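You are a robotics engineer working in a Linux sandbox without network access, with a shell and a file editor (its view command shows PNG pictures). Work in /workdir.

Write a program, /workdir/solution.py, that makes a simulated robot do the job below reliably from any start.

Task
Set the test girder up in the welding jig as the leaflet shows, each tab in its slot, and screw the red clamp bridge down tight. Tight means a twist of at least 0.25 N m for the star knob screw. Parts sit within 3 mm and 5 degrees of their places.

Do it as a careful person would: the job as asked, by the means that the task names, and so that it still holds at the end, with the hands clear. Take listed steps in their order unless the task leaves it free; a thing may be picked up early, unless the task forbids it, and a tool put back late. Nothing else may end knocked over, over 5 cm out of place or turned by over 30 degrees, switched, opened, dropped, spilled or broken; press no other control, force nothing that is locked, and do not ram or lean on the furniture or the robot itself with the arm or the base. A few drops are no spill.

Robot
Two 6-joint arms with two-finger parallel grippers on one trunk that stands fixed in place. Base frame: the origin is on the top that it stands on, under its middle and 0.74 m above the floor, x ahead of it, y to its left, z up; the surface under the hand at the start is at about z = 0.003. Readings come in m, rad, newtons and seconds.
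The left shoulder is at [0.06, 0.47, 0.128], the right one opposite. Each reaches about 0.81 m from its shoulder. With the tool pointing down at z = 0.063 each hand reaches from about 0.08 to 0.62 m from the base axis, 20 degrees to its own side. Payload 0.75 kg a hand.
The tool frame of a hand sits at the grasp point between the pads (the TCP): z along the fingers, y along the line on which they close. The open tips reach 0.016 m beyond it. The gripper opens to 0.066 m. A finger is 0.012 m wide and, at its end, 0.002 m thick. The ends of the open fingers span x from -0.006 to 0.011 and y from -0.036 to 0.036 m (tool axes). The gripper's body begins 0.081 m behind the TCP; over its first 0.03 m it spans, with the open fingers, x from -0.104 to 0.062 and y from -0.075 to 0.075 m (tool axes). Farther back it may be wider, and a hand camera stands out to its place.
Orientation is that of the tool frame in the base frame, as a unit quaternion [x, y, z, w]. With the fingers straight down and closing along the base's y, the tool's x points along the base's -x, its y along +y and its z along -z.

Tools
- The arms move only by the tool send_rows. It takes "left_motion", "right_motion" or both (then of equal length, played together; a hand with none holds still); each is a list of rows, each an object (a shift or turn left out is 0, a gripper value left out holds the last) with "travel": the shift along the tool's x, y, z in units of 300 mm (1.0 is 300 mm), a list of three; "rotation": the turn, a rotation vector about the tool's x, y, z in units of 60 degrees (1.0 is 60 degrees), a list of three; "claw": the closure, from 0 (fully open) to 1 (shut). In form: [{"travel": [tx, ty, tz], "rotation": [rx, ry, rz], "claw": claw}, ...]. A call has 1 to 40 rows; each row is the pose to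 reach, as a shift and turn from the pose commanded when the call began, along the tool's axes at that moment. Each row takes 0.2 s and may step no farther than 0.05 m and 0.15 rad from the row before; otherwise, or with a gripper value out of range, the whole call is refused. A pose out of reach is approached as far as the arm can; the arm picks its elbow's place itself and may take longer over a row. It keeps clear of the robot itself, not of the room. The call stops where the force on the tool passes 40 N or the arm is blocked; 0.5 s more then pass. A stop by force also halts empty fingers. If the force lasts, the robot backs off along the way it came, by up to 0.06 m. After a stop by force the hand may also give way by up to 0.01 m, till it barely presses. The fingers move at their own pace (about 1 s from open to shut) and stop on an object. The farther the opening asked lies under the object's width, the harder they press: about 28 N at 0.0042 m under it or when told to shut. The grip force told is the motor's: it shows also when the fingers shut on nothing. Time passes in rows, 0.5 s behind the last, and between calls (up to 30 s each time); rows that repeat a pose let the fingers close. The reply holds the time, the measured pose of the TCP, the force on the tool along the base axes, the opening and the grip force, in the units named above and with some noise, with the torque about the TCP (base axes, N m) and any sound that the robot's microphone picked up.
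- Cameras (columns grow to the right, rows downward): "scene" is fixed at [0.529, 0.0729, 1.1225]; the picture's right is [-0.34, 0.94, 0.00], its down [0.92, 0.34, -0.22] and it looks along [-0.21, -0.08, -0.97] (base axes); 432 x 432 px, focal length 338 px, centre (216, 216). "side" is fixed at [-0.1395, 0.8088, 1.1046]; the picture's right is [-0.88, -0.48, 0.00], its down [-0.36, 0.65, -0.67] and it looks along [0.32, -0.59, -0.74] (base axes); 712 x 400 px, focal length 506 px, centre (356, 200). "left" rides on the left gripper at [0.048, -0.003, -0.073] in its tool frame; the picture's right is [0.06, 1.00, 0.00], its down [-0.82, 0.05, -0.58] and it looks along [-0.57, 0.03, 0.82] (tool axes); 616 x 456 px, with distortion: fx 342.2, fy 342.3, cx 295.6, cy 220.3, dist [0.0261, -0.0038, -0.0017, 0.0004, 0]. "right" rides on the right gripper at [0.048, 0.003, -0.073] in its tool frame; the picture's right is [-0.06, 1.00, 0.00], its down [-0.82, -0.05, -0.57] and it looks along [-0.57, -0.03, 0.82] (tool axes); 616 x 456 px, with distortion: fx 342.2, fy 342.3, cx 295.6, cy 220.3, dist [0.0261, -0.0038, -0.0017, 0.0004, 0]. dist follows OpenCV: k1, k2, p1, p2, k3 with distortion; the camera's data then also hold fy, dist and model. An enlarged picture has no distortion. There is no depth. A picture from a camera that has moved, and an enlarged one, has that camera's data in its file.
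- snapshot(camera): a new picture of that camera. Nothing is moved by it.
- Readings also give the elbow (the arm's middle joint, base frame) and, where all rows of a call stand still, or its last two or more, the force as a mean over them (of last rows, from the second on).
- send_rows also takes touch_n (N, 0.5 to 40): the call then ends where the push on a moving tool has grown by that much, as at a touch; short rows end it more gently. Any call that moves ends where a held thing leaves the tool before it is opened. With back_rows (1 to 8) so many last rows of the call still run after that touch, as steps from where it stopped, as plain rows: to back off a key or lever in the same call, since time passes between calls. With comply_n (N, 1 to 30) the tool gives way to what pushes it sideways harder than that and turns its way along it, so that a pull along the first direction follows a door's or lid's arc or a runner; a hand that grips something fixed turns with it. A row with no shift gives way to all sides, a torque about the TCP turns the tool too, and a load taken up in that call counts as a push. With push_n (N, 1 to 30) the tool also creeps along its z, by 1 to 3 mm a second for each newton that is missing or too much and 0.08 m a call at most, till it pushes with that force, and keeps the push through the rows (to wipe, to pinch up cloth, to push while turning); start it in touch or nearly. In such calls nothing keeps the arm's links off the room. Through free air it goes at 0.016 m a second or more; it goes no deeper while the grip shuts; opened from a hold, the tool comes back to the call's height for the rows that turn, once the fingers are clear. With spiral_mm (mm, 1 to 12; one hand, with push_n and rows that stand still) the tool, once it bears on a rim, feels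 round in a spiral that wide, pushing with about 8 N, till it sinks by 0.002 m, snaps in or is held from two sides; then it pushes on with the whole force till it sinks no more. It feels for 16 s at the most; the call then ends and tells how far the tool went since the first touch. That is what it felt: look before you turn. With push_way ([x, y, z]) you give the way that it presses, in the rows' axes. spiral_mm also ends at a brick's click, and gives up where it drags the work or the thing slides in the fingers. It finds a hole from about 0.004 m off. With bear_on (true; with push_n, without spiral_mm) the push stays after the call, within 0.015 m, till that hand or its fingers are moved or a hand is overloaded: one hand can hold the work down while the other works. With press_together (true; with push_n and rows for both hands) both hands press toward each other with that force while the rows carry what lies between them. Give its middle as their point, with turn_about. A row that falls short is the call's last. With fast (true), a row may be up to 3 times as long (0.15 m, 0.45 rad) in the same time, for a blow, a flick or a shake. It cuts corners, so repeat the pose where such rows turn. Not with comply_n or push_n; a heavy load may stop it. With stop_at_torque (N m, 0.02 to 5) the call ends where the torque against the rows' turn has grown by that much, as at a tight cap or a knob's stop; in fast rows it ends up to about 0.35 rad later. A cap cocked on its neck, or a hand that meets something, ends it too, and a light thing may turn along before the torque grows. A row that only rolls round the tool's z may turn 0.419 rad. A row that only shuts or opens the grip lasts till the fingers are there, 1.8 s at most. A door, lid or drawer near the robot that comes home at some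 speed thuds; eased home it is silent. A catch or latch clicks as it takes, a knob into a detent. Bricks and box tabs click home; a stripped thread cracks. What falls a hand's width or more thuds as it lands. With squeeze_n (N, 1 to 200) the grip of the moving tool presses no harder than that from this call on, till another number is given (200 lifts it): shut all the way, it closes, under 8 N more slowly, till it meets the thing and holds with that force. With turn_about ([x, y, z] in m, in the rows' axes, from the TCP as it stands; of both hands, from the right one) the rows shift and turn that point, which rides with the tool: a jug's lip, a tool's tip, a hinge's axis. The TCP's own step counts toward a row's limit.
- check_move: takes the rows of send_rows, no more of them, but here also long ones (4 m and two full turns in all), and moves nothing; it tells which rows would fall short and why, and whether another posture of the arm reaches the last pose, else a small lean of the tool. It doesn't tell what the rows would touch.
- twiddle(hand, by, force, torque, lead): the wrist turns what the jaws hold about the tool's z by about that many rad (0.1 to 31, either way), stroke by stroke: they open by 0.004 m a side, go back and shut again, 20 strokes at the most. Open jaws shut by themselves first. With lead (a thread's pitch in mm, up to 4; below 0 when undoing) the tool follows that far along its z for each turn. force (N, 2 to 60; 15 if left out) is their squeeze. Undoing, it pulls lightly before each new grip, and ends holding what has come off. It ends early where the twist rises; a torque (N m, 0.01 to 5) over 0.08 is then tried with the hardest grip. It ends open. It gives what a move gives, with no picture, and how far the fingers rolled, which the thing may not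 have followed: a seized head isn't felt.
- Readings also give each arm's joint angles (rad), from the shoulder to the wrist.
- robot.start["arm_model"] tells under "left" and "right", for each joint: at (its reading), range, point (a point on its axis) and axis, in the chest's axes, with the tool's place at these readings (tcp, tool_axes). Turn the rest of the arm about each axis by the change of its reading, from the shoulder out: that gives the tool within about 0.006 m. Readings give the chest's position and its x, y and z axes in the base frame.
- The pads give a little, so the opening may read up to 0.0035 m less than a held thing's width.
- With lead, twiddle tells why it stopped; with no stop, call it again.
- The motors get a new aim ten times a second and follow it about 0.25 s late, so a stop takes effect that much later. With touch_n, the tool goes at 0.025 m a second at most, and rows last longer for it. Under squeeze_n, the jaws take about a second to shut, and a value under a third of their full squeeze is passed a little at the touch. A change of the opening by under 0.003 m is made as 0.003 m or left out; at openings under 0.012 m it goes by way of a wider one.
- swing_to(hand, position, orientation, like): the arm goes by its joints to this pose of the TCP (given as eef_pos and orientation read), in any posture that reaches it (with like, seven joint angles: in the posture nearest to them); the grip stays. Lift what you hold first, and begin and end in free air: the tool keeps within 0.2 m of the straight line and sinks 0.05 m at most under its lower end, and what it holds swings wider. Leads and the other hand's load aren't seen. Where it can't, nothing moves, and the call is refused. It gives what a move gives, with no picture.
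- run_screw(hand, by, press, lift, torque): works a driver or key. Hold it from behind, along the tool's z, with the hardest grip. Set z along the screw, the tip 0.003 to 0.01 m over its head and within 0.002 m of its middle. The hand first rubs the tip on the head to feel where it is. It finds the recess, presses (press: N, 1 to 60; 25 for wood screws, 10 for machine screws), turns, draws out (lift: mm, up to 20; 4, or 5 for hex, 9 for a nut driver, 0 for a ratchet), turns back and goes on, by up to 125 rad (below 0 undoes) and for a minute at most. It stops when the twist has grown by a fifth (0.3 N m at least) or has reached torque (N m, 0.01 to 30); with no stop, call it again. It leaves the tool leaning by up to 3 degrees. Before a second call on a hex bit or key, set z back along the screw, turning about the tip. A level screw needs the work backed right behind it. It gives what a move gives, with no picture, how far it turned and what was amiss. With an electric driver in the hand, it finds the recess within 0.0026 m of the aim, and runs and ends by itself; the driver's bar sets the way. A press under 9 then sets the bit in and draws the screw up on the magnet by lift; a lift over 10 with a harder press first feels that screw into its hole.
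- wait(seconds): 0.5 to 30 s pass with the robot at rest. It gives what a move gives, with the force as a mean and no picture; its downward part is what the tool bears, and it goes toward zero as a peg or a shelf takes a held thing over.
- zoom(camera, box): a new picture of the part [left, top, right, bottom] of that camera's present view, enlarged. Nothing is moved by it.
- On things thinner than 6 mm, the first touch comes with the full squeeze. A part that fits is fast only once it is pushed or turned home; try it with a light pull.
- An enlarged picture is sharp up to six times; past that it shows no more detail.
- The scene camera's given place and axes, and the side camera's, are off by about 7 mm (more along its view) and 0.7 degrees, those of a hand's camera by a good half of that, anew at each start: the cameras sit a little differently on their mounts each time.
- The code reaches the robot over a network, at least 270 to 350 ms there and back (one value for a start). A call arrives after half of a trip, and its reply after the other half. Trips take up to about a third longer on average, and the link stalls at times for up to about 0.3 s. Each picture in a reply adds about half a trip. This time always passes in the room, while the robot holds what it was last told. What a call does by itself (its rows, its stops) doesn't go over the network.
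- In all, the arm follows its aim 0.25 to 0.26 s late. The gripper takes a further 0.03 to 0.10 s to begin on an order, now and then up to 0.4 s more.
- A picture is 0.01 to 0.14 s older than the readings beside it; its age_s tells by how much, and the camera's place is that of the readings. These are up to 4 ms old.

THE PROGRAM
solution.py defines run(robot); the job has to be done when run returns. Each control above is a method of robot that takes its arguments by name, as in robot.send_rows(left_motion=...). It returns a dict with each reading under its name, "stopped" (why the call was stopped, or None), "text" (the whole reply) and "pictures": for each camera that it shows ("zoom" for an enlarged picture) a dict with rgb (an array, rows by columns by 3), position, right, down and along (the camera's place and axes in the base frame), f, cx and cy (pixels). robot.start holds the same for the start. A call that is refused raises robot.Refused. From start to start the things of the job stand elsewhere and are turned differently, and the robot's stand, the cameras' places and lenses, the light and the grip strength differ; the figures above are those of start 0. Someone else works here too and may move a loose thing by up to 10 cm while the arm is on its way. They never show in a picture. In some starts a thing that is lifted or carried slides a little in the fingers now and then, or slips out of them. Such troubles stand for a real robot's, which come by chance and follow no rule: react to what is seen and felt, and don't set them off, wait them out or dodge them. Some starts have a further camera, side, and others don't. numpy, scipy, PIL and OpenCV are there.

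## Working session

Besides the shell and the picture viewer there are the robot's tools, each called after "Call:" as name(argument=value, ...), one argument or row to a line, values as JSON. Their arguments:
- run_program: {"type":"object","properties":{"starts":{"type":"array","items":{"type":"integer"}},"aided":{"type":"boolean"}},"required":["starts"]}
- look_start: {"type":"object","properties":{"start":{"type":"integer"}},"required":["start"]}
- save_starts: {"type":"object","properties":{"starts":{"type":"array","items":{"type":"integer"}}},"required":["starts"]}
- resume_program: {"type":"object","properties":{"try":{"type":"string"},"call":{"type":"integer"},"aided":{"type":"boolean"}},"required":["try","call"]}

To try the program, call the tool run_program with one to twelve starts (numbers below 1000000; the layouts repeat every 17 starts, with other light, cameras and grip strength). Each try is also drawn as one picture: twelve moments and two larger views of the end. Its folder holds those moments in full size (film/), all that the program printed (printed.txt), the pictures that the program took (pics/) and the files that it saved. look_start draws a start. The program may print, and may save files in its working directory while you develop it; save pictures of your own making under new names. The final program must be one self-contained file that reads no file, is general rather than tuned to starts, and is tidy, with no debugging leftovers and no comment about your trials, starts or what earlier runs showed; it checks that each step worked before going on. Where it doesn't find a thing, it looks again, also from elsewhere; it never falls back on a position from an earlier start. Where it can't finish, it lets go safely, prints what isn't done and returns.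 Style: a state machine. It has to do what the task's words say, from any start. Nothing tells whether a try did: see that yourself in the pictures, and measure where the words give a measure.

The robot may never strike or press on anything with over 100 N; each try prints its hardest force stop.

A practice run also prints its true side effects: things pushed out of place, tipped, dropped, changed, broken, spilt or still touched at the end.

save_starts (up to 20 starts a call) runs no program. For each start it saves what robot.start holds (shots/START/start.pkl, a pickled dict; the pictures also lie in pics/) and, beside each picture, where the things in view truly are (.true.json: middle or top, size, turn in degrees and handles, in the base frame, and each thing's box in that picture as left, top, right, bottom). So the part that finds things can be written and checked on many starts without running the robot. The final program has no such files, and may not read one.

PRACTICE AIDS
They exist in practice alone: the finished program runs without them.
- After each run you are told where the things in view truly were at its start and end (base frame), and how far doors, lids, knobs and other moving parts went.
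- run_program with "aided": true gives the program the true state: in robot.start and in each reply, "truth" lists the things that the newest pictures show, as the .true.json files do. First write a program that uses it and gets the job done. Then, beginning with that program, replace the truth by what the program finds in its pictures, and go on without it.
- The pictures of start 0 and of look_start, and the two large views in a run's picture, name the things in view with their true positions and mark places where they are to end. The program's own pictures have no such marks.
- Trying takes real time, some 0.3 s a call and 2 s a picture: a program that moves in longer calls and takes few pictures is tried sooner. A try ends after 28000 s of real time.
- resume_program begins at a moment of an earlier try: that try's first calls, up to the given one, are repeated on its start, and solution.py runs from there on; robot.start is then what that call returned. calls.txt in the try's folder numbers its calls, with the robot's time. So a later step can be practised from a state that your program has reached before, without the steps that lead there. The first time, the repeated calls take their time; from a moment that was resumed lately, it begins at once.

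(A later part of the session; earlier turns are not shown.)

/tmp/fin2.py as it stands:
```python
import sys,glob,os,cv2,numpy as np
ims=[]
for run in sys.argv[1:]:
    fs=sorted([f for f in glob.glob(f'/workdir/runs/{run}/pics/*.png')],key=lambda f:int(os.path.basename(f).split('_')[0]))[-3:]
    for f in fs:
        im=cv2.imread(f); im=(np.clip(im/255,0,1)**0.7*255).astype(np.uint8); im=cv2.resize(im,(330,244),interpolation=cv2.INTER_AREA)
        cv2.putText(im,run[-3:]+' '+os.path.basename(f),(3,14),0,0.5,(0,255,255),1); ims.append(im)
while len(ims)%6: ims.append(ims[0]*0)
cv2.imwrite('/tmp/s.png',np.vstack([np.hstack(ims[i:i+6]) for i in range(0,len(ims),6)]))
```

Call:
run_program(
  starts=[325,334,335,336,337,338,339,340,341,342,343],
)

```text
start 325: the program ran to its end; ended at 2116 s after 988 calls; force stops 0; side effects: none; picture: runs/048_start325/film.png
truly, at the start (base frame, m): dark bottom flange middle [0.226, 0.385, 0.023], turned -90.0 degrees; bright top flange middle [0.318, 0.384, 0.023], turned -93.0 degrees; long web plate middle [0.385, 0.385, 0.04], turned -90.0 degrees; narrow stiffener middle [0.452, 0.497, 0.037], turned -90.0 degrees; narrow stiffener middle [0.452, 0.452, 0.037], turned -90.0 degrees; narrow stiffener middle [0.452, 0.407, 0.037], turned -90.0 degrees; narrow stiffener middle [0.452, 0.362, 0.037], turned -90.0 degrees; girder end plate middle [0.452, 0.317, 0.037], turned -90.0 degrees; girder end plate middle [0.452, 0.272, 0.037], turned -90.0 degrees; yellow stop disc middle [0.434, 0.054, 0.017], turned 115.0 degrees; yellow stop disc middle [0.057, -0.154, 0.017], turned -110.0 degrees; yellow stop disc middle [0.538, -0.239, 0.017], turned -77.0 degrees; yellow stop disc middle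 [0.095, -0.043, 0.017], turned -69.0 degrees; yellow stop disc middle [0.451, -0.038, 0.017], turned -2.0 degrees; yellow stop disc middle [0.316, -0.439, 0.017], turned -130.0 degrees; brass earth stud middle [0.452, -0.199, 0.058], turned -90.0 degrees
truly, at the end (base frame, m): dark bottom flange middle [0.278, 0.05, 0.033], turned -90.0 degrees; bright top flange middle [0.278, 0.05, 0.099], turned -90.0 degrees; long web plate middle [0.278, 0.05, 0.066], turned -90.0 degrees; narrow stiffener middle [0.294, 0.078, 0.063], turned -90.0 degrees; narrow stiffener middle [0.293, 0.022, 0.063], turned -90.0 degrees; narrow stiffener middle [0.262, 0.022, 0.063], turned 90.0 degrees; narrow stiffener middle [0.262, 0.078, 0.063], turned 90.0 degrees; girder end plate middle [0.277, -0.046, 0.063], turned -90.0 degrees; girder end plate middle [0.278, 0.146, 0.063], turned -90.0 degrees; yellow stop disc middle [0.328, 0.125, 0.027], turned 101.0 degrees; yellow stop disc middle [0.278, 0.175, 0.027], turned 131.0 degrees; yellow stop disc middle [0.328, -0.025, 0.027], turned -107.0 degrees; yellow stop disc middle [0.228, 0.125, 0.027], turned -98.0 degrees; yellow stop disc middle [0.228, -0.025, 0.027], turned 59.0 degrees; yellow stop disc middle [0.278, -0.075, 0.027], turned -85.0 degrees; brass earth stud middle [0.328, -0.075, 0.042], turned -60.0 degrees
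The girder is set up and clamped.

start 334: the program ran to its end; ended at 2084 s after 980 calls; force stops 0; side effects: none; picture: runs/048_start334/film.png
truly, at the start (base frame, m): dark bottom flange middle [0.227, 0.385, 0.023], turned -90.0 degrees; bright top flange middle [0.316, 0.385, 0.023], turned -90.0 degrees; long web plate middle [0.385, 0.385, 0.04], turned -90.0 degrees; narrow stiffener middle [0.452, 0.497, 0.037], turned -90.0 degrees; narrow stiffener middle [0.452, 0.452, 0.037], turned -90.0 degrees; narrow stiffener middle [0.452, 0.407, 0.037], turned -90.0 degrees; narrow stiffener middle [0.452, 0.362, 0.037], turned -90.0 degrees; girder end plate middle [0.452, 0.317, 0.037], turned -90.0 degrees; girder end plate middle [0.452, 0.272, 0.037], turned -90.0 degrees; yellow stop disc middle [0.131, -0.329, 0.017], turned -97.0 degrees; yellow stop disc middle [0.207, -0.312, 0.017], turned -158.0 degrees; yellow stop disc middle [0.531, -0.261, 0.017], turned 172.0 degrees; yellow stop disc middle [0.53, -0.401, 0.017], turned -75.0 degrees; yellow stop disc middle [0.369, -0.127, 0.021], turned 4.0 degrees; yellow stop disc middle [0.423, -0.437, 0.017], turned -117.0 degrees; brass earth stud middle [0.452, -0.199, 0.058], turned -90.0 degrees
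truly, at the end (base frame, m): dark bottom flange middle [0.278, 0.051, 0.033], turned -90.0 degrees; bright top flange middle [0.278, 0.05, 0.099], turned -90.0 degrees; long web plate middle [0.278, 0.05, 0.066], turned -90.0 degrees; narrow stiffener middle [0.294, 0.023, 0.063], turned -89.0 degrees; narrow stiffener middle [0.263, 0.078, 0.063], turned 90.0 degrees; narrow stiffener middle [0.294, 0.078, 0.063], turned -89.0 degrees; narrow stiffener middle [0.263, 0.022, 0.063], turned 90.0 degrees; girder end plate middle [0.279, -0.046, 0.063], turned -89.0 degrees; girder end plate middle [0.278, 0.146, 0.063], turned -90.0 degrees; yellow stop disc middle [0.228, 0.125, 0.027], turned 173.0 degrees; yellow stop disc middle [0.228, -0.025, 0.027], turned -158.0 degrees; yellow stop disc middle [0.328, -0.025, 0.027], turned -128.0 degrees; yellow stop disc middle [0.328, 0.125, 0.027], turned -76.0 degrees; yellow stop disc middle [0.278, 0.175, 0.027], turned 64.0 degrees; yellow stop disc middle [0.278, -0.075, 0.027], turned -57.0 degrees; brass earth stud middle [0.328, -0.075, 0.042], turned -60.0 degrees
Trouble: the stop disc is no longer where it was
The girder is set up and clamped.

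start 335: the program ran to its end; ended at 2177 s after 1009 calls; force stops 0; side effects: none; picture: runs/048_start335/film.png
truly, at the start (base frame, m): dark bottom flange middle [0.226, 0.385, 0.023], turned -90.0 degrees; bright top flange middle [0.316, 0.385, 0.023], turned -90.0 degrees; long web plate middle [0.385, 0.385, 0.04], turned -90.0 degrees; narrow stiffener middle [0.452, 0.497, 0.037], turned -90.0 degrees; narrow stiffener middle [0.452, 0.452, 0.037], turned -90.0 degrees; narrow stiffener middle [0.452, 0.407, 0.037], turned -90.0 degrees; narrow stiffener middle [0.452, 0.362, 0.037], turned -90.0 degrees; girder end plate middle [0.452, 0.317, 0.037], turned -90.0 degrees; girder end plate middle [0.452, 0.272, 0.037], turned -90.0 degrees; yellow stop disc middle [0.457, 0.055, 0.017], turned 71.0 degrees; yellow stop disc middle [0.635, -0.358, 0.017], turned 126.0 degrees; yellow stop disc middle [0.161, -0.07, 0.017], turned 31.0 degrees; yellow stop disc middle [0.533, -0.249, 0.017], turned 167.0 degrees; yellow stop disc middle [0.145, -0.184, 0.017], turned 119.0 degrees; yellow stop disc middle [0.255, -0.411, 0.017], turned 23.0 degrees; brass earth stud middle [0.452, -0.199, 0.058], turned -90.0 degrees
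truly, at the end (base frame, m): dark bottom flange middle [0.278, 0.049, 0.033], turned -90.0 degrees; bright top flange middle [0.278, 0.049, 0.099], turned -90.0 degrees; long web plate middle [0.278, 0.049, 0.066], turned -90.0 degrees; narrow stiffener middle [0.294, 0.021, 0.063], turned -89.0 degrees; narrow stiffener middle [0.294, 0.077, 0.063], turned -90.0 degrees; narrow stiffener middle [0.262, 0.077, 0.063], turned 90.0 degrees; narrow stiffener middle [0.262, 0.021, 0.063], turned 90.0 degrees; girder end plate middle [0.278, -0.047, 0.063], turned -90.0 degrees; girder end plate middle [0.278, 0.145, 0.063], turned -90.0 degrees; yellow stop disc middle [0.328, 0.125, 0.027], turned 56.0 degrees; yellow stop disc middle [0.228, -0.025, 0.027], turned -145.0 degrees; yellow stop disc middle [0.278, 0.175, 0.027], turned 121.0 degrees; yellow stop disc middle [0.328, -0.025, 0.027], turned -133.0 degrees; yellow stop disc middle [0.228, 0.125, 0.027], turned 14.0 degrees; yellow stop disc middle [0.278, -0.075, 0.027], turned 54.0 degrees; brass earth stud middle [0.328, -0.075, 0.042], turned -76.0 degrees
The girder is set up and clamped.

start 336: the program ran to its end; ended at 2011 s after 969 calls; force stops 0; side effects: none; picture: runs/048_start336/film.png
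truly, at the start (base frame, m): dark bottom flange middle [0.225, 0.384, 0.023], turned -87.0 degrees; bright top flange middle [0.316, 0.385, 0.023], turned -90.0 degrees; long web plate middle [0.385, 0.385, 0.04], turned -90.0 degrees; narrow stiffener middle [0.452, 0.497, 0.037], turned -90.0 degrees; narrow stiffener middle [0.452, 0.452, 0.037], turned -90.0 degrees; narrow stiffener middle [0.452, 0.407, 0.037], turned -90.0 degrees; narrow stiffener middle [0.452, 0.362, 0.037], turned -90.0 degrees; girder end plate middle [0.452, 0.317, 0.037], turned -90.0 degrees; girder end plate middle [0.452, 0.272, 0.037], turned -90.0 degrees; yellow stop disc middle [0.405, 0.076, 0.017], turned -131.0 degrees; yellow stop disc middle [0.589, -0.281, 0.017], turned -79.0 degrees; yellow stop disc middle [0.427, -0.13, 0.017], turned -58.0 degrees; yellow stop disc middle [0.124, -0.133, 0.017], turned -158.0 degrees; yellow stop disc middle [0.135, -0.242, 0.017], turned -160.0 degrees; yellow stop disc middle [0.263, -0.48, 0.017], turned -151.0 degrees; brass earth stud middle [0.452, -0.199, 0.058], turned -90.0 degrees
truly, at the end (base frame, m): dark bottom flange middle [0.277, 0.05, 0.033], turned -90.0 degrees; bright top flange middle [0.277, 0.049, 0.099], turned -90.0 degrees; long web plate middle [0.277, 0.05, 0.066], turned -90.0 degrees; narrow stiffener middle [0.293, 0.022, 0.063], turned -89.0 degrees; narrow stiffener middle [0.293, 0.078, 0.063], turned -90.0 degrees; narrow stiffener middle [0.262, 0.078, 0.063], turned -90.0 degrees; narrow stiffener middle [0.262, 0.022, 0.063], turned 90.0 degrees; girder end plate middle [0.277, -0.046, 0.063], turned -90.0 degrees; girder end plate middle [0.278, 0.146, 0.063], turned -90.0 degrees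; yellow stop disc middle [0.328, 0.125, 0.027], turned -132.0 degrees; yellow stop disc middle [0.228, -0.025, 0.027], turned 10.0 degrees; yellow stop disc middle [0.328, -0.025, 0.027], turned -59.0 degrees; yellow stop disc middle [0.278, 0.175, 0.027], turned 140.0 degrees; yellow stop disc middle [0.228, 0.125, 0.027], turned 124.0 degrees; yellow stop disc middle [0.278, -0.075, 0.027], turned -92.0 degrees; brass earth stud middle [0.328, -0.075, 0.042], turned -61.0 degrees
The girder is set up and clamped.

start 337: the program ran to its end; ended at 2228 s after 1016 calls; force stops 0; side effects: none; picture: runs/048_start337/film.png
truly, at the start (base frame, m): dark bottom flange middle [0.226, 0.385, 0.023], turned -90.0 degrees; bright top flange middle [0.316, 0.385, 0.023], turned -90.0 degrees; long web plate middle [0.385, 0.385, 0.04], turned -90.0 degrees; narrow stiffener middle [0.452, 0.497, 0.037], turned -90.0 degrees; narrow stiffener middle [0.452, 0.452, 0.037], turned -90.0 degrees; narrow stiffener middle [0.452, 0.407, 0.037], turned -90.0 degrees; narrow stiffener middle [0.452, 0.362, 0.037], turned -90.0 degrees; girder end plate middle [0.452, 0.317, 0.037], turned -90.0 degrees; girder end plate middle [0.452, 0.272, 0.037], turned -90.0 degrees; yellow stop disc middle [0.212, -0.439, 0.017], turned 121.0 degrees; yellow stop disc middle [0.414, 0.123, 0.017], turned -4.0 degrees; yellow stop disc middle [0.511, -0.261, 0.017], turned -15.0 degrees; yellow stop disc middle [0.508, -0.432, 0.017], turned -86.0 degrees; yellow stop disc middle [0.389, -0.036, 0.017], turned -91.0 degrees; yellow stop disc middle [0.643, -0.239, 0.017], turned 167.0 degrees; brass earth stud middle [0.452, -0.199, 0.058], turned -90.0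 degrees
truly, at the end (base frame, m): dark bottom flange middle [0.279, 0.049, 0.033], turned -90.0 degrees; bright top flange middle [0.278, 0.049, 0.099], turned -90.0 degrees; long web plate middle [0.278, 0.049, 0.066], turned -90.0 degrees; narrow stiffener middle [0.263, 0.021, 0.063], turned -90.0 degrees; narrow stiffener middle [0.294, 0.021, 0.063], turned 90.0 degrees; narrow stiffener middle [0.294, 0.077, 0.063], turned -90.0 degrees; narrow stiffener middle [0.263, 0.077, 0.063], turned 90.0 degrees; girder end plate middle [0.279, -0.047, 0.063], turned -90.0 degrees; girder end plate middle [0.278, 0.145, 0.063], turned -90.0 degrees; yellow stop disc middle [0.228, -0.025, 0.027], turned 121.0 degrees; yellow stop disc middle [0.328, 0.125, 0.027], turned -16.0 degrees; yellow stop disc middle [0.328, -0.025, 0.027], turned 61.0 degrees; yellow stop disc middle [0.278, -0.075, 0.027], turned -41.0 degrees; yellow stop disc middle [0.278, 0.175, 0.027], turned -119.0 degrees; yellow stop disc middle [0.228, 0.125, 0.027], turned -149.0 degrees; brass earth stud middle [0.328, -0.075, 0.042], turned -75.0 degrees
Trouble: the stop disc is no longer where it was
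The girder is set up and clamped.

start 338: the program ran to its end; ended at 2646 s after 1191 calls; force stops 6, the hardest at 40 N; side effects: none; picture: runs/048_start338/film.png
truly, at the start (base frame, m): dark bottom flange middle [0.226, 0.485, 0.023], turned -90.0 degrees; bright top flange middle [0.316, 0.485, 0.023], turned -90.0 degrees; long web plate middle [0.385, 0.485, 0.04], turned -90.0 degrees; narrow stiffener middle [0.452, 0.597, 0.037], turned -90.0 degrees; narrow stiffener middle [0.452, 0.552, 0.037], turned -90.0 degrees; narrow stiffener middle [0.452, 0.507, 0.037], turned -90.0 degrees; narrow stiffener middle [0.452, 0.462, 0.037], turned -90.0 degrees; girder end plate middle [0.452, 0.417, 0.037], turned -90.0 degrees; girder end plate middle [0.452, 0.372, 0.037], turned -90.0 degrees; yellow stop disc middle [0.089, 0.04, 0.017], turned -105.0 degrees; yellow stop disc middle [0.454, 0.05, 0.017], turned 17.0 degrees; yellow stop disc middle [0.115, -0.079, 0.017], turned 27.0 degrees; yellow stop disc middle [0.369, -0.31, 0.017], turned 26.0 degrees; yellow stop disc middle [0.422, 0.225, 0.017], turned 154.0 degrees; yellow stop disc middle [0.591, -0.156, 0.017], turned -1.0 degrees; brass earth stud middle [0.452, -0.099, 0.058], turned -90.0 degrees
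truly, at the end (base frame, m): dark bottom flange middle [0.278, 0.15, 0.033], turned 90.0 degrees; bright top flange middle [0.278, 0.15, 0.099], turned -90.0 degrees; long web plate middle [0.278, 0.15, 0.066], turned -90.0 degrees; narrow stiffener middle [0.263, 0.122, 0.063], turned 90.0 degrees; narrow stiffener middle [0.262, 0.178, 0.063], turned -90.0 degrees; narrow stiffener middle [0.294, 0.178, 0.063], turned -90.0 degrees; narrow stiffener middle [0.294, 0.122, 0.063], turned -90.0 degrees; girder end plate middle [0.278, 0.054, 0.063], turned -90.0 degrees; girder end plate middle [0.278, 0.246, 0.063], turned -90.0 degrees; yellow stop disc middle [0.228, 0.225, 0.027], turned -135.0 degrees; yellow stop disc middle [0.328, 0.225, 0.027], turned 33.0 degrees; yellow stop disc middle [0.228, 0.075, 0.027], turned -20.0 degrees; yellow stop disc middle [0.278, 0.025, 0.027], turned 76.0 degrees; yellow stop disc middle [0.278, 0.275, 0.027], turned 154.0 degrees; yellow stop disc middle [0.328, 0.075, 0.027], turned 28.0 degrees; brass earth stud middle [0.328, 0.025, 0.042], turned -59.0 degrees
Trouble: the right arm stopped: stopped in row 4 (right hand): the force on the tool passed its limit at 40 N (the readings are from after the stop); the commanded pose is now the measured one
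Trouble: the right arm stopped: stopped in row 5 (right hand): the force on the tool passed its limit at 40 N (the readings are from after the stop); the commanded pose is now the measured one
Trouble: the right arm stopped: stopped in row 6 (right hand): the force on the tool passed its limit at 40 N (the readings are from after the stop); the commanded pose is now the measured one
Trouble: the right arm stopped: stopped in row 4 (right hand): the force on the tool passed its limit at 40 N (the readings are from after the stop); the commanded pose is now the measured one
Trouble: the right arm stopped: stopped in row 3 (right hand): the force on the tool passed its limit at 40 N (the readings are from after the stop); the commanded pose is now the measured one
Trouble: the right arm stopped: stopped in row 3 (right hand): the force on the tool passed its limit at 40 N (the readings are from after the stop); the commanded pose is now the measured one
Trouble: the left arm stopped: stopped in row 7 (left hand): the held thing left the tool; the commanded pose is now the measured one
Trouble: the left arm stopped: stopped in row 6 (left hand): the held thing left the tool; the commanded pose is now the measured one
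The girder is set up and clamped.

start 339: the program ran to its end; ended at 2633 s after 1209 calls; force stops 0; side effects: none; picture: runs/048_start339/film.png
truly, at the start (base frame, m): dark bottom flange middle [0.226, 0.485, 0.023], turned -90.0 degrees; bright top flange middle [0.316, 0.485, 0.023], turned -90.0 degrees; long web plate middle [0.385, 0.485, 0.04], turned -90.0 degrees; narrow stiffener middle [0.452, 0.597, 0.037], turned -90.0 degrees; narrow stiffener middle [0.452, 0.552, 0.037], turned -90.0 degrees; narrow stiffener middle [0.452, 0.507, 0.037], turned -90.0 degrees; narrow stiffener middle [0.452, 0.462, 0.037], turned -90.0 degrees; girder end plate middle [0.452, 0.417, 0.037], turned -90.0 degrees; girder end plate middle [0.452, 0.372, 0.037], turned -90.0 degrees; yellow stop disc middle [0.352, -0.032, 0.017], turned 85.0 degrees; yellow stop disc middle [0.223, -0.296, 0.017], turned -12.0 degrees; yellow stop disc middle [0.409, -0.353, 0.017], turned 149.0 degrees; yellow stop disc middle [0.1, -0.241, 0.017], turned 94.0 degrees; yellow stop disc middle [0.402, 0.112, 0.017], turned 151.0 degrees; yellow stop disc middle [0.375, -0.251, 0.023], turned -90.0 degrees; brass earth stud middle [0.452, -0.099, 0.058], turned -90.0 degrees
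truly, at the end (base frame, m): dark bottom flange middle [0.278, 0.151, 0.033], turned -90.0 degrees; bright top flange middle [0.278, 0.15, 0.099], turned 90.0 degrees; long web plate middle [0.278, 0.151, 0.066], turned 90.0 degrees; narrow stiffener middle [0.262, 0.123, 0.063], turned -90.0 degrees; narrow stiffener middle [0.262, 0.179, 0.063], turned -90.0 degrees; narrow stiffener middle [0.293, 0.179, 0.063], turned -90.0 degrees; narrow stiffener middle [0.293, 0.123, 0.063], turned -90.0 degrees; girder end plate middle [0.277, 0.055, 0.063], turned -90.0 degrees; girder end plate middle [0.278, 0.247, 0.063], turned -90.0 degrees; yellow stop disc middle [0.328, 0.225, 0.027], turned 114.0 degrees; yellow stop disc middle [0.328, 0.075, 0.027], turned 3.0 degrees; yellow stop disc middle [0.228, 0.075, 0.027], turned -121.0 degrees; yellow stop disc middle [0.228, 0.225, 0.027], turned 38.0 degrees; yellow stop disc middle [0.278, 0.275, 0.027], turned 150.0 degrees; yellow stop disc middle [0.278, 0.025, 0.027], turned -46.0 degrees; brass earth stud middle [0.328, 0.025, 0.042], turned -60.0 degrees
Trouble: the stop disc does not go into its seat
Trouble: the left arm stopped: out of reach
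Trouble: the left arm stopped: out of reach
Trouble: the bottom flange is no longer where it was
Trouble: the bottom flange is no longer where it was
Trouble: the bottom flange is no longer where it was
Trouble: the bottom flange is no longer where it was
Trouble: the bottom flange can't be set as it is held
The girder is set up and clamped.

start 340: the program ran to its end; ended at 2292 s after 1061 calls; force stops 0; side effects: none; picture: runs/048_start340/film.png
truly, at the start (base frame, m): dark bottom flange middle [0.226, 0.335, 0.023], turned -90.0 degrees; bright top flange middle [0.316, 0.335, 0.023], turned -90.0 degrees; long web plate middle [0.385, 0.335, 0.04], turned -90.0 degrees; narrow stiffener middle [0.452, 0.447, 0.037], turned -90.0 degrees; narrow stiffener middle [0.452, 0.402, 0.037], turned -90.0 degrees; narrow stiffener middle [0.452, 0.357, 0.037], turned -90.0 degrees; narrow stiffener middle [0.452, 0.312, 0.037], turned -90.0 degrees; girder end plate middle [0.452, 0.267, 0.037], turned -90.0 degrees; girder end plate middle [0.452, 0.222, 0.037], turned -90.0 degrees; yellow stop disc middle [0.084, -0.136, 0.017], turned 58.0 degrees; yellow stop disc middle [0.586, -0.384, 0.017], turned -176.0 degrees; yellow stop disc middle [0.214, -0.43, 0.017], turned -158.0 degrees; yellow stop disc middle [0.302, -0.494, 0.017], turned 121.0 degrees; yellow stop disc middle [0.456, -0.096, 0.017], turned 162.0 degrees; yellow stop disc middle [0.58, -0.317, 0.017], turned 161.0 degrees; brass earth stud middle [0.452, -0.249, 0.058], turned -90.0 degrees
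truly, at the end (base frame, m): dark bottom flange middle [0.278, -0.001, 0.033], turned -90.0 degrees; bright top flange middle [0.278, -0.001, 0.099], turned -90.0 degrees; long web plate middle [0.278, -0.001, 0.066], turned -90.0 degrees; narrow stiffener middle [0.294, 0.026, 0.063], turned -90.0 degrees; narrow stiffener middle [0.263, -0.03, 0.063], turned 90.0 degrees; narrow stiffener middle [0.294, -0.03, 0.063], turned -90.0 degrees; narrow stiffener middle [0.263, 0.026, 0.063], turned 90.0 degrees; girder end plate middle [0.278, 0.095, 0.063], turned -89.0 degrees; girder end plate middle [0.278, -0.097, 0.063], turned -90.0 degrees; yellow stop disc middle [0.278, 0.125, 0.027], turned -17.0 degrees; yellow stop disc middle [0.228, -0.075, 0.027], turned -86.0 degrees; yellow stop disc middle [0.278, -0.125, 0.027], turned -144.0 degrees; yellow stop disc middle [0.328, -0.075, 0.027], turned -177.0 degrees; yellow stop disc middle [0.328, 0.075, 0.027], turned 177.0 degrees; yellow stop disc middle [0.228, 0.075, 0.027], turned -110.0 degrees; brass earth stud middle [0.328, -0.125, 0.042], turned -60.0 degrees
Trouble: the star knob screw would drag the bridge along
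The girder is set up and clamped.

start 341: the program ran to its end; ended at 2307 s after 1084 calls; force stops 0; side effects: none; picture: runs/048_start341/film.png
truly, at the start (base frame, m): dark bottom flange middle [0.226, 0.485, 0.023], turned -90.0 degrees; bright top flange middle [0.316, 0.485, 0.023], turned -90.0 degrees; long web plate middle [0.385, 0.485, 0.04], turned -90.0 degrees; narrow stiffener middle [0.452, 0.597, 0.037], turned -90.0 degrees; narrow stiffener middle [0.452, 0.552, 0.037], turned -90.0 degrees; narrow stiffener middle [0.452, 0.507, 0.037], turned -90.0 degrees; narrow stiffener middle [0.452, 0.462, 0.037], turned -90.0 degrees; girder end plate middle [0.452, 0.417, 0.037], turned -90.0 degrees; girder end plate middle [0.452, 0.372, 0.037], turned -90.0 degrees; yellow stop disc middle [0.137, 0.057, 0.017], turned -103.0 degrees; yellow stop disc middle [0.102, -0.268, 0.017], turned 12.0 degrees; yellow stop disc middle [0.202, -0.346, 0.017], turned 136.0 degrees; yellow stop disc middle [0.408, 0.256, 0.017], turned -24.0 degrees; yellow stop disc middle [0.113, -0.178, 0.017], turned 92.0 degrees; yellow stop disc middle [0.171, -0.272, 0.017], turned 100.0 degrees; brass earth stud middle [0.452, -0.099, 0.058], turned -90.0 degrees
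truly, at the end (base frame, m): dark bottom flange middle [0.278, 0.149, 0.033], turned 90.0 degrees; bright top flange middle [0.277, 0.149, 0.099], turned 90.0 degrees; long web plate middle [0.277, 0.149, 0.066], turned 90.0 degrees; narrow stiffener middle [0.262, 0.121, 0.063], turned 90.0 degrees; narrow stiffener middle [0.262, 0.177, 0.063], turned -90.0 degrees; narrow stiffener middle [0.293, 0.121, 0.063], turned -90.0 degrees; narrow stiffener middle [0.293, 0.177, 0.063], turned -89.0 degrees; girder end plate middle [0.278, 0.053, 0.063], turned -90.0 degrees; girder end plate middle [0.278, 0.245, 0.063], turned -90.0 degrees; yellow stop disc middle [0.328, 0.225, 0.027], turned -149.0 degrees; yellow stop disc middle [0.278, 0.025, 0.027], turned -19.0 degrees; yellow stop disc middle [0.328, 0.075, 0.027], turned 15.0 degrees; yellow stop disc middle [0.278, 0.275, 0.027], turned -38.0 degrees; yellow stop disc middle [0.228, 0.225, 0.027], turned 77.0 degrees; yellow stop disc middle [0.228, 0.075, 0.027], turned -65.0 degrees; brass earth stud middle [0.328, 0.025, 0.042], turned -58.0 degrees
Trouble: the left arm stopped: stopped in row 5 (left hand): the held thing left the tool; the commanded pose is now the measured one
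The girder is set up and clamped.

start 342: the program ran to its end; ended at 2352 s after 1087 calls; force stops 0; side effects: none; picture: runs/048_start342/film.png
truly, at the start (base frame, m): dark bottom flange middle [0.226, 0.385, 0.023], turned -90.0 degrees; bright top flange middle [0.318, 0.384, 0.023], turned -93.0 degrees; long web plate middle [0.385, 0.385, 0.04], turned -90.0 degrees; narrow stiffener middle [0.452, 0.497, 0.037], turned -90.0 degrees; narrow stiffener middle [0.452, 0.452, 0.037], turned -90.0 degrees; narrow stiffener middle [0.452, 0.407, 0.037], turned -90.0 degrees; narrow stiffener middle [0.452, 0.362, 0.037], turned -90.0 degrees; girder end plate middle [0.452, 0.317, 0.037], turned -90.0 degrees; girder end plate middle [0.452, 0.272, 0.037], turned -90.0 degrees; yellow stop disc middle [0.434, 0.054, 0.017], turned 115.0 degrees; yellow stop disc middle [0.057, -0.154, 0.017], turned -110.0 degrees; yellow stop disc middle [0.538, -0.239, 0.017], turned -77.0 degrees; yellow stop disc middle [0.095, -0.043, 0.017], turned -69.0 degrees; yellow stop disc middle [0.451, -0.038, 0.017], turned -2.0 degrees; yellow stop disc middle [0.316, -0.439, 0.017], turned -130.0 degrees; brass earth stud middle [0.452, -0.199, 0.058], turned -90.0 degrees
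truly, at the end (base frame, m): dark bottom flange middle [0.279, 0.05, 0.033], turned -90.0 degrees; bright top flange middle [0.278, 0.05, 0.099], turned -90.0 degrees; long web plate middle [0.278, 0.05, 0.066], turned -90.0 degrees; narrow stiffener middle [0.294, 0.078, 0.063], turned -89.0 degrees; narrow stiffener middle [0.295, 0.022, 0.063], turned -89.0 degrees; narrow stiffener middle [0.263, 0.022, 0.063], turned 90.0 degrees; narrow stiffener middle [0.263, 0.078, 0.063], turned 90.0 degrees; girder end plate middle [0.279, -0.046, 0.063], turned -90.0 degrees; girder end plate middle [0.278, 0.146, 0.063], turned -90.0 degrees; yellow stop disc middle [0.328, 0.125, 0.027], turned 100.0 degrees; yellow stop disc middle [0.228, 0.125, 0.027], turned 161.0 degrees; yellow stop disc middle [0.328, -0.025, 0.027], turned -108.0 degrees; yellow stop disc middle [0.278, 0.175, 0.027], turned -100.0 degrees; yellow stop disc middle [0.228, -0.025, 0.027], turned 61.0 degrees; yellow stop disc middle [0.278, -0.075, 0.027], turned -85.0 degrees; brass earth stud middle [0.328, -0.075, 0.042], turned -61.0 degrees
Trouble: the left arm stopped: stopped in row 8 (left hand): the held thing left the tool; the commanded pose is now the measured one
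Trouble: the right arm stopped: stopped in row 7 (right hand): the held thing left the tool; the commanded pose is now the measured one
The girder is set up and clamped.

start 343: the program ran to its end; ended at 2264 s after 1033 calls; force stops 0; side effects: none; picture: runs/048_start343/film.png
truly, at the start (base frame, m): dark bottom flange middle [0.226, 0.385, 0.023], turned -90.0 degrees; bright top flange middle [0.316, 0.385, 0.023], turned -90.0 degrees; long web plate middle [0.385, 0.385, 0.04], turned -90.0 degrees; narrow stiffener middle [0.452, 0.497, 0.037], turned -90.0 degrees; narrow stiffener middle [0.452, 0.452, 0.037], turned -90.0 degrees; narrow stiffener middle [0.452, 0.407, 0.037], turned -90.0 degrees; narrow stiffener middle [0.452, 0.362, 0.037], turned -90.0 degrees; girder end plate middle [0.452, 0.317, 0.037], turned -90.0 degrees; girder end plate middle [0.452, 0.272, 0.037], turned -90.0 degrees; yellow stop disc middle [0.035, -0.136, 0.017], turned -95.0 degrees; yellow stop disc middle [0.44, -0.055, 0.017], turned -67.0 degrees; yellow stop disc middle [0.352, -0.138, 0.017], turned -109.0 degrees; yellow stop disc middle [0.417, 0.135, 0.017], turned 49.0 degrees; yellow stop disc middle [0.17, -0.075, 0.017], turned 42.0 degrees; yellow stop disc middle [0.471, -0.437, 0.017], turned 117.0 degrees; brass earth stud middle [0.452, -0.199, 0.058], turned -90.0 degrees
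truly, at the end (base frame, m): dark bottom flange middle [0.278, 0.05, 0.033], turned -90.0 degrees; bright top flange middle [0.278, 0.05, 0.099], turned -90.0 degrees; long web plate middle [0.278, 0.05, 0.066], turned -90.0 degrees; narrow stiffener middle [0.294, 0.078, 0.063], turned -89.0 degrees; narrow stiffener middle [0.293, 0.022, 0.063], turned -90.0 degrees; narrow stiffener middle [0.262, 0.022, 0.063], turned 90.0 degrees; narrow stiffener middle [0.263, 0.078, 0.063], turned 90.0 degrees; girder end plate middle [0.278, -0.046, 0.063], turned -90.0 degrees; girder end plate middle [0.278, 0.146, 0.063], turned -90.0 degrees; yellow stop disc middle [0.278, 0.175, 0.027], turned -81.0 degrees; yellow stop disc middle [0.228, -0.025, 0.027], turned -6.0 degrees; yellow stop disc middle [0.328, -0.025, 0.027], turned -110.0 degrees; yellow stop disc middle [0.328, 0.125, 0.027], turned 35.0 degrees; yellow stop disc middle [0.228, 0.125, 0.027], turned -48.0 degrees; yellow stop disc middle [0.278, -0.075, 0.027], turned 163.0 degrees; brass earth stud middle [0.328, -0.075, 0.042], turned -75.0 degrees
Trouble: the right arm stopped: out of reach
The girder is set up and clamped.
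```

```bash
cd /workdir; cmp solution.py built_047.py && echo same; python /tmp/fin2.py $(for s in 325 334 335 336 337 338 339 340 341 342 343; do echo 048_start$s; done); cp /tmp/s.png /tmp/s1.png; for s in 338 339 340 341 342 343; do echo $s $(grep wait runs/048_start$s/calls.txt | cut -d' ' -f1 | tr '\n' ' '); done
cat > /tmp/tr.py <<'E'
import sys,glob,os,cv2,numpy as np
ims=[]
for s in (338,341,342):
    run=f'048_start{s}'
    L=[l.split() for l in open(f'/workdir/runs/{run}/calls.txt')]
    calls=[int(l[0]) for l in L if l[-1] in('snapshot','zoom')]
    fs=sorted([f for f in glob.glob(f'/workdir/runs/{run}/pics/*.png') if not os.path.basename(f).startswith('000')],key=lambda f:int(os.path.basename(f).split('_')[0]))[-len(calls):]
    for w in [int(l[0]) for l in L if l[-1]=='wait']:
        i=max(k for k,c in enumerate(calls) if c<w)
        for k in (i,i+1,i+2):
            im=cv2.imread(fs[k]); im=(np.clip(im/255,0,1)**0.7*255).astype(np.uint8); im=cv2.resize(im,(320,237),interpolation=cv2.INTER_AREA)
            cv2.putText(im,f'{s} stop {w}: pic {calls[k]}',(3,14),0,0.5,(0,255,255),1); ims.append(im)
while len(ims)%6: ims.append(ims[0]*0)
cv2.imwrite('/tmp/s.png',np.vstack([np.hstack(ims[i:i+6]) for i in range(0,len(ims),6)]))
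E
python /tmp/tr.py
```

```text
same
338 363 367 411 419 423 427 434 456 821
339 297 405 420 444 449 456 463 465 471
340 730
341 73
342 395 818
343 674
```

View /tmp/s1.png

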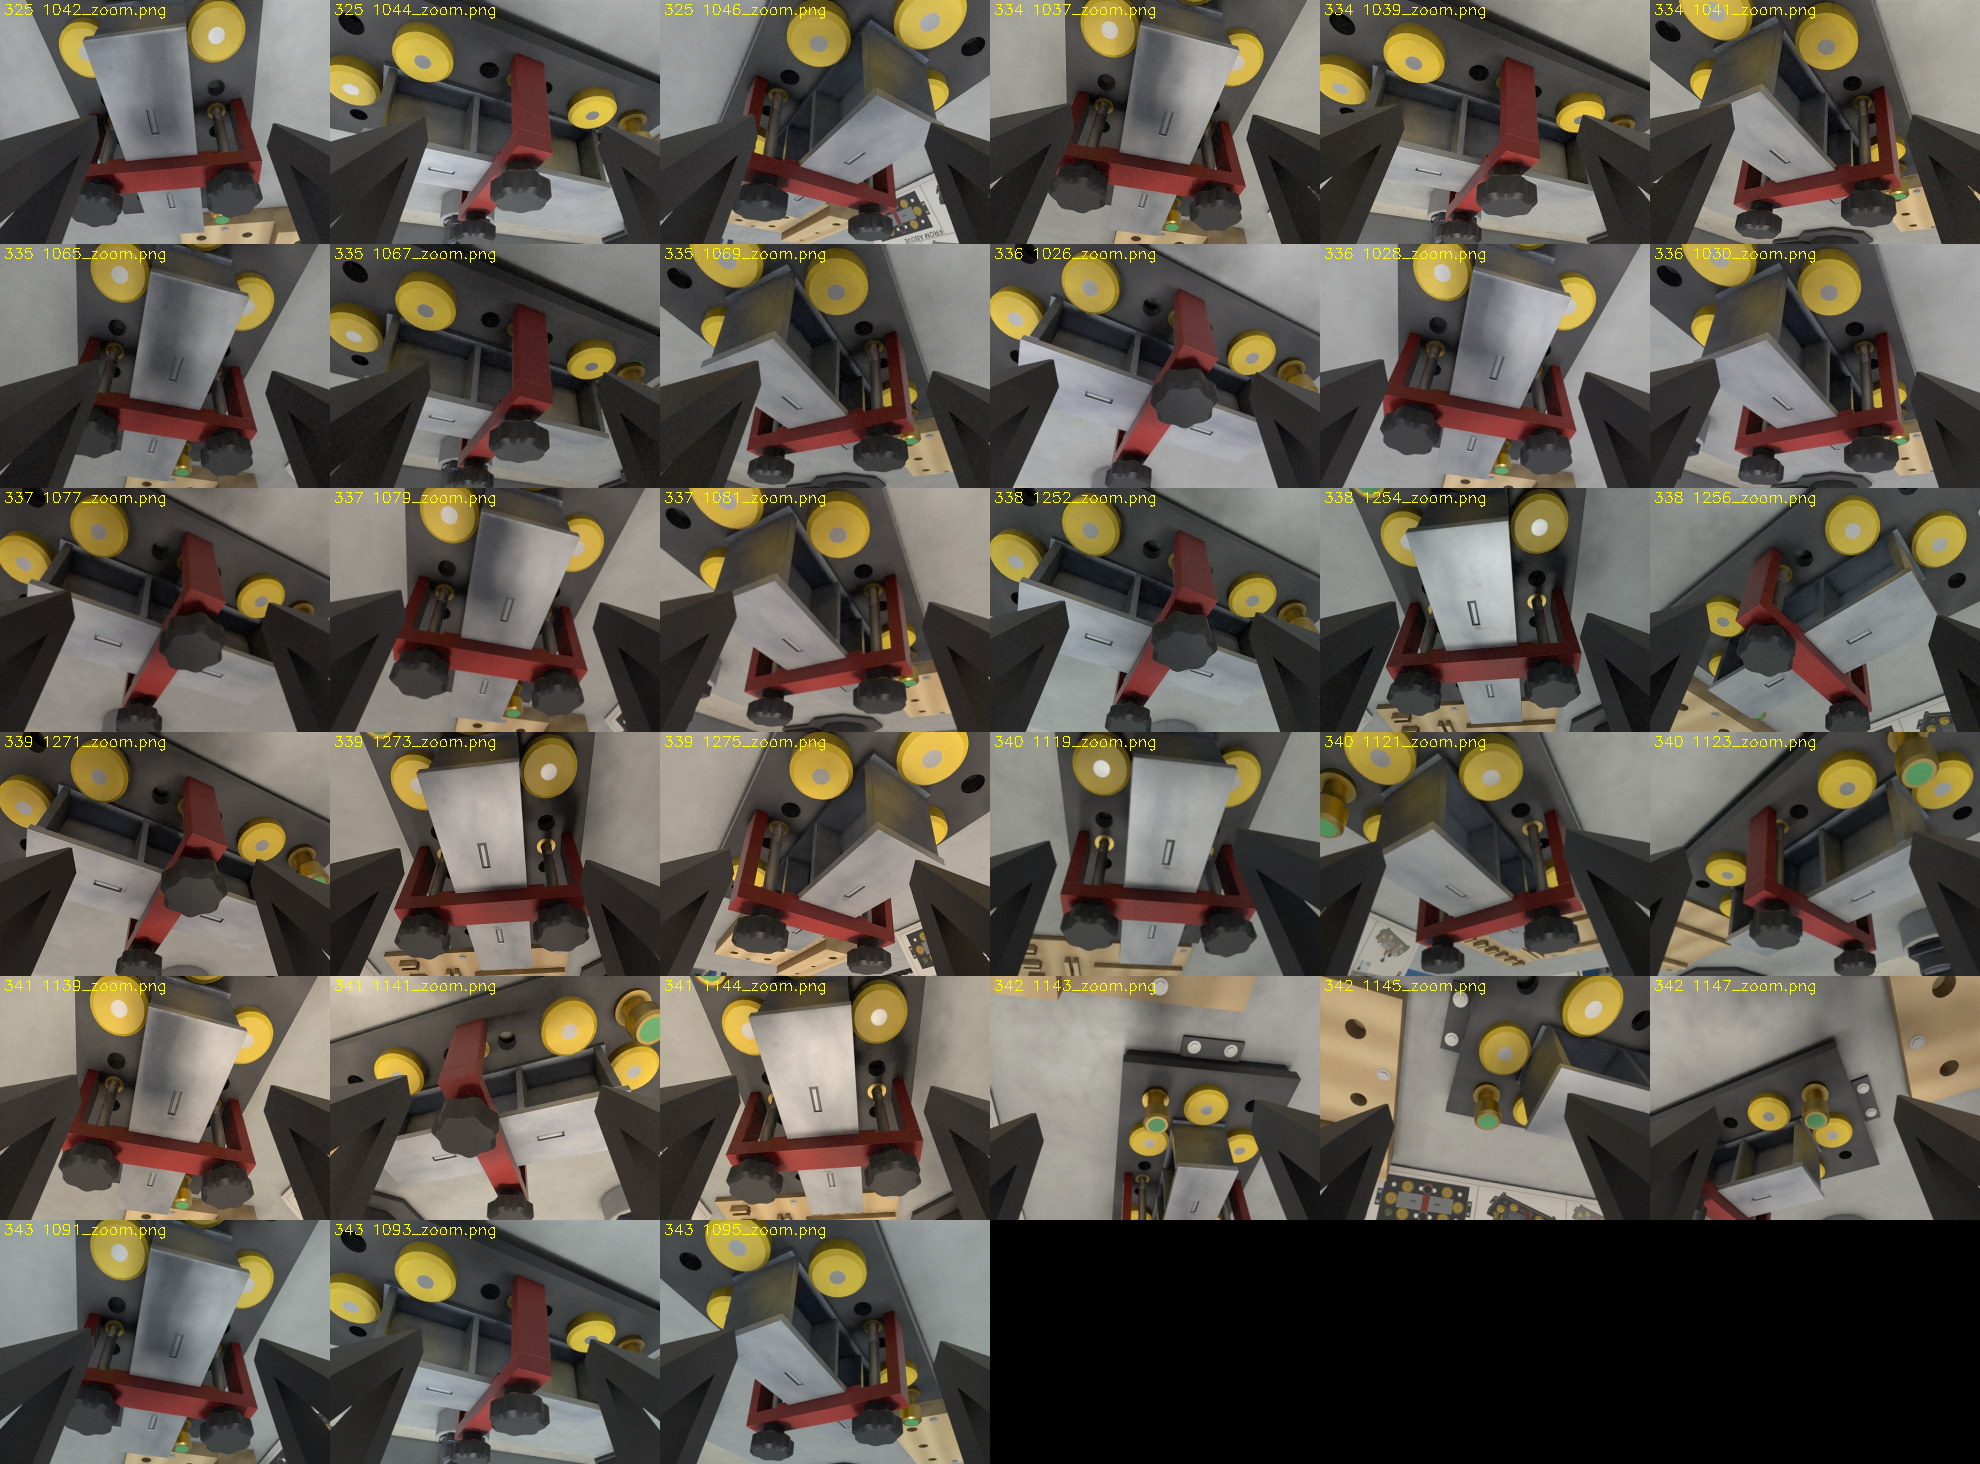

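View /tmp/s.png

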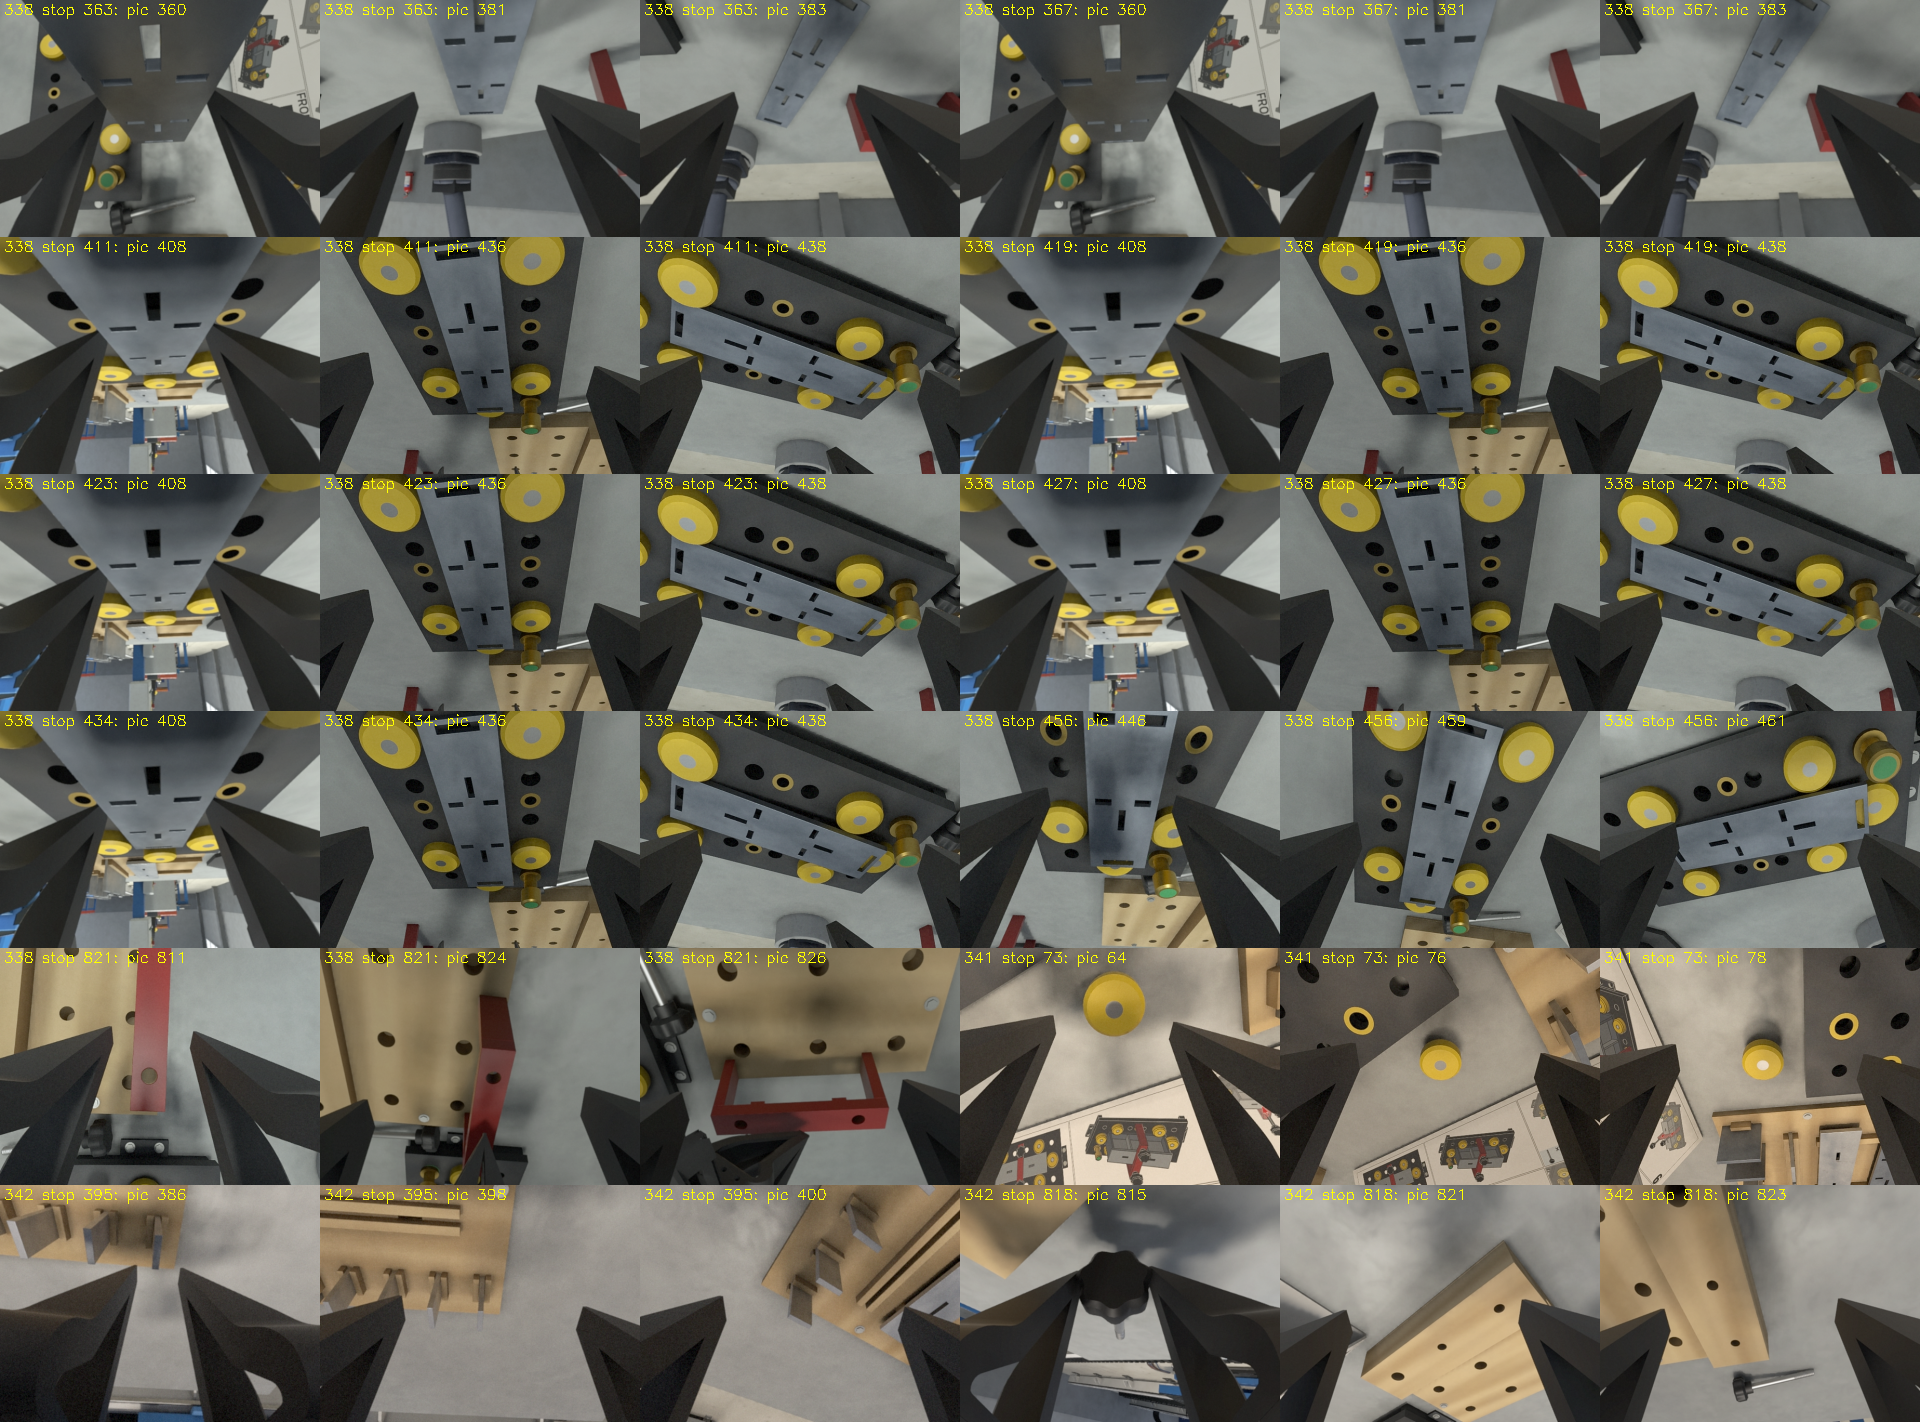

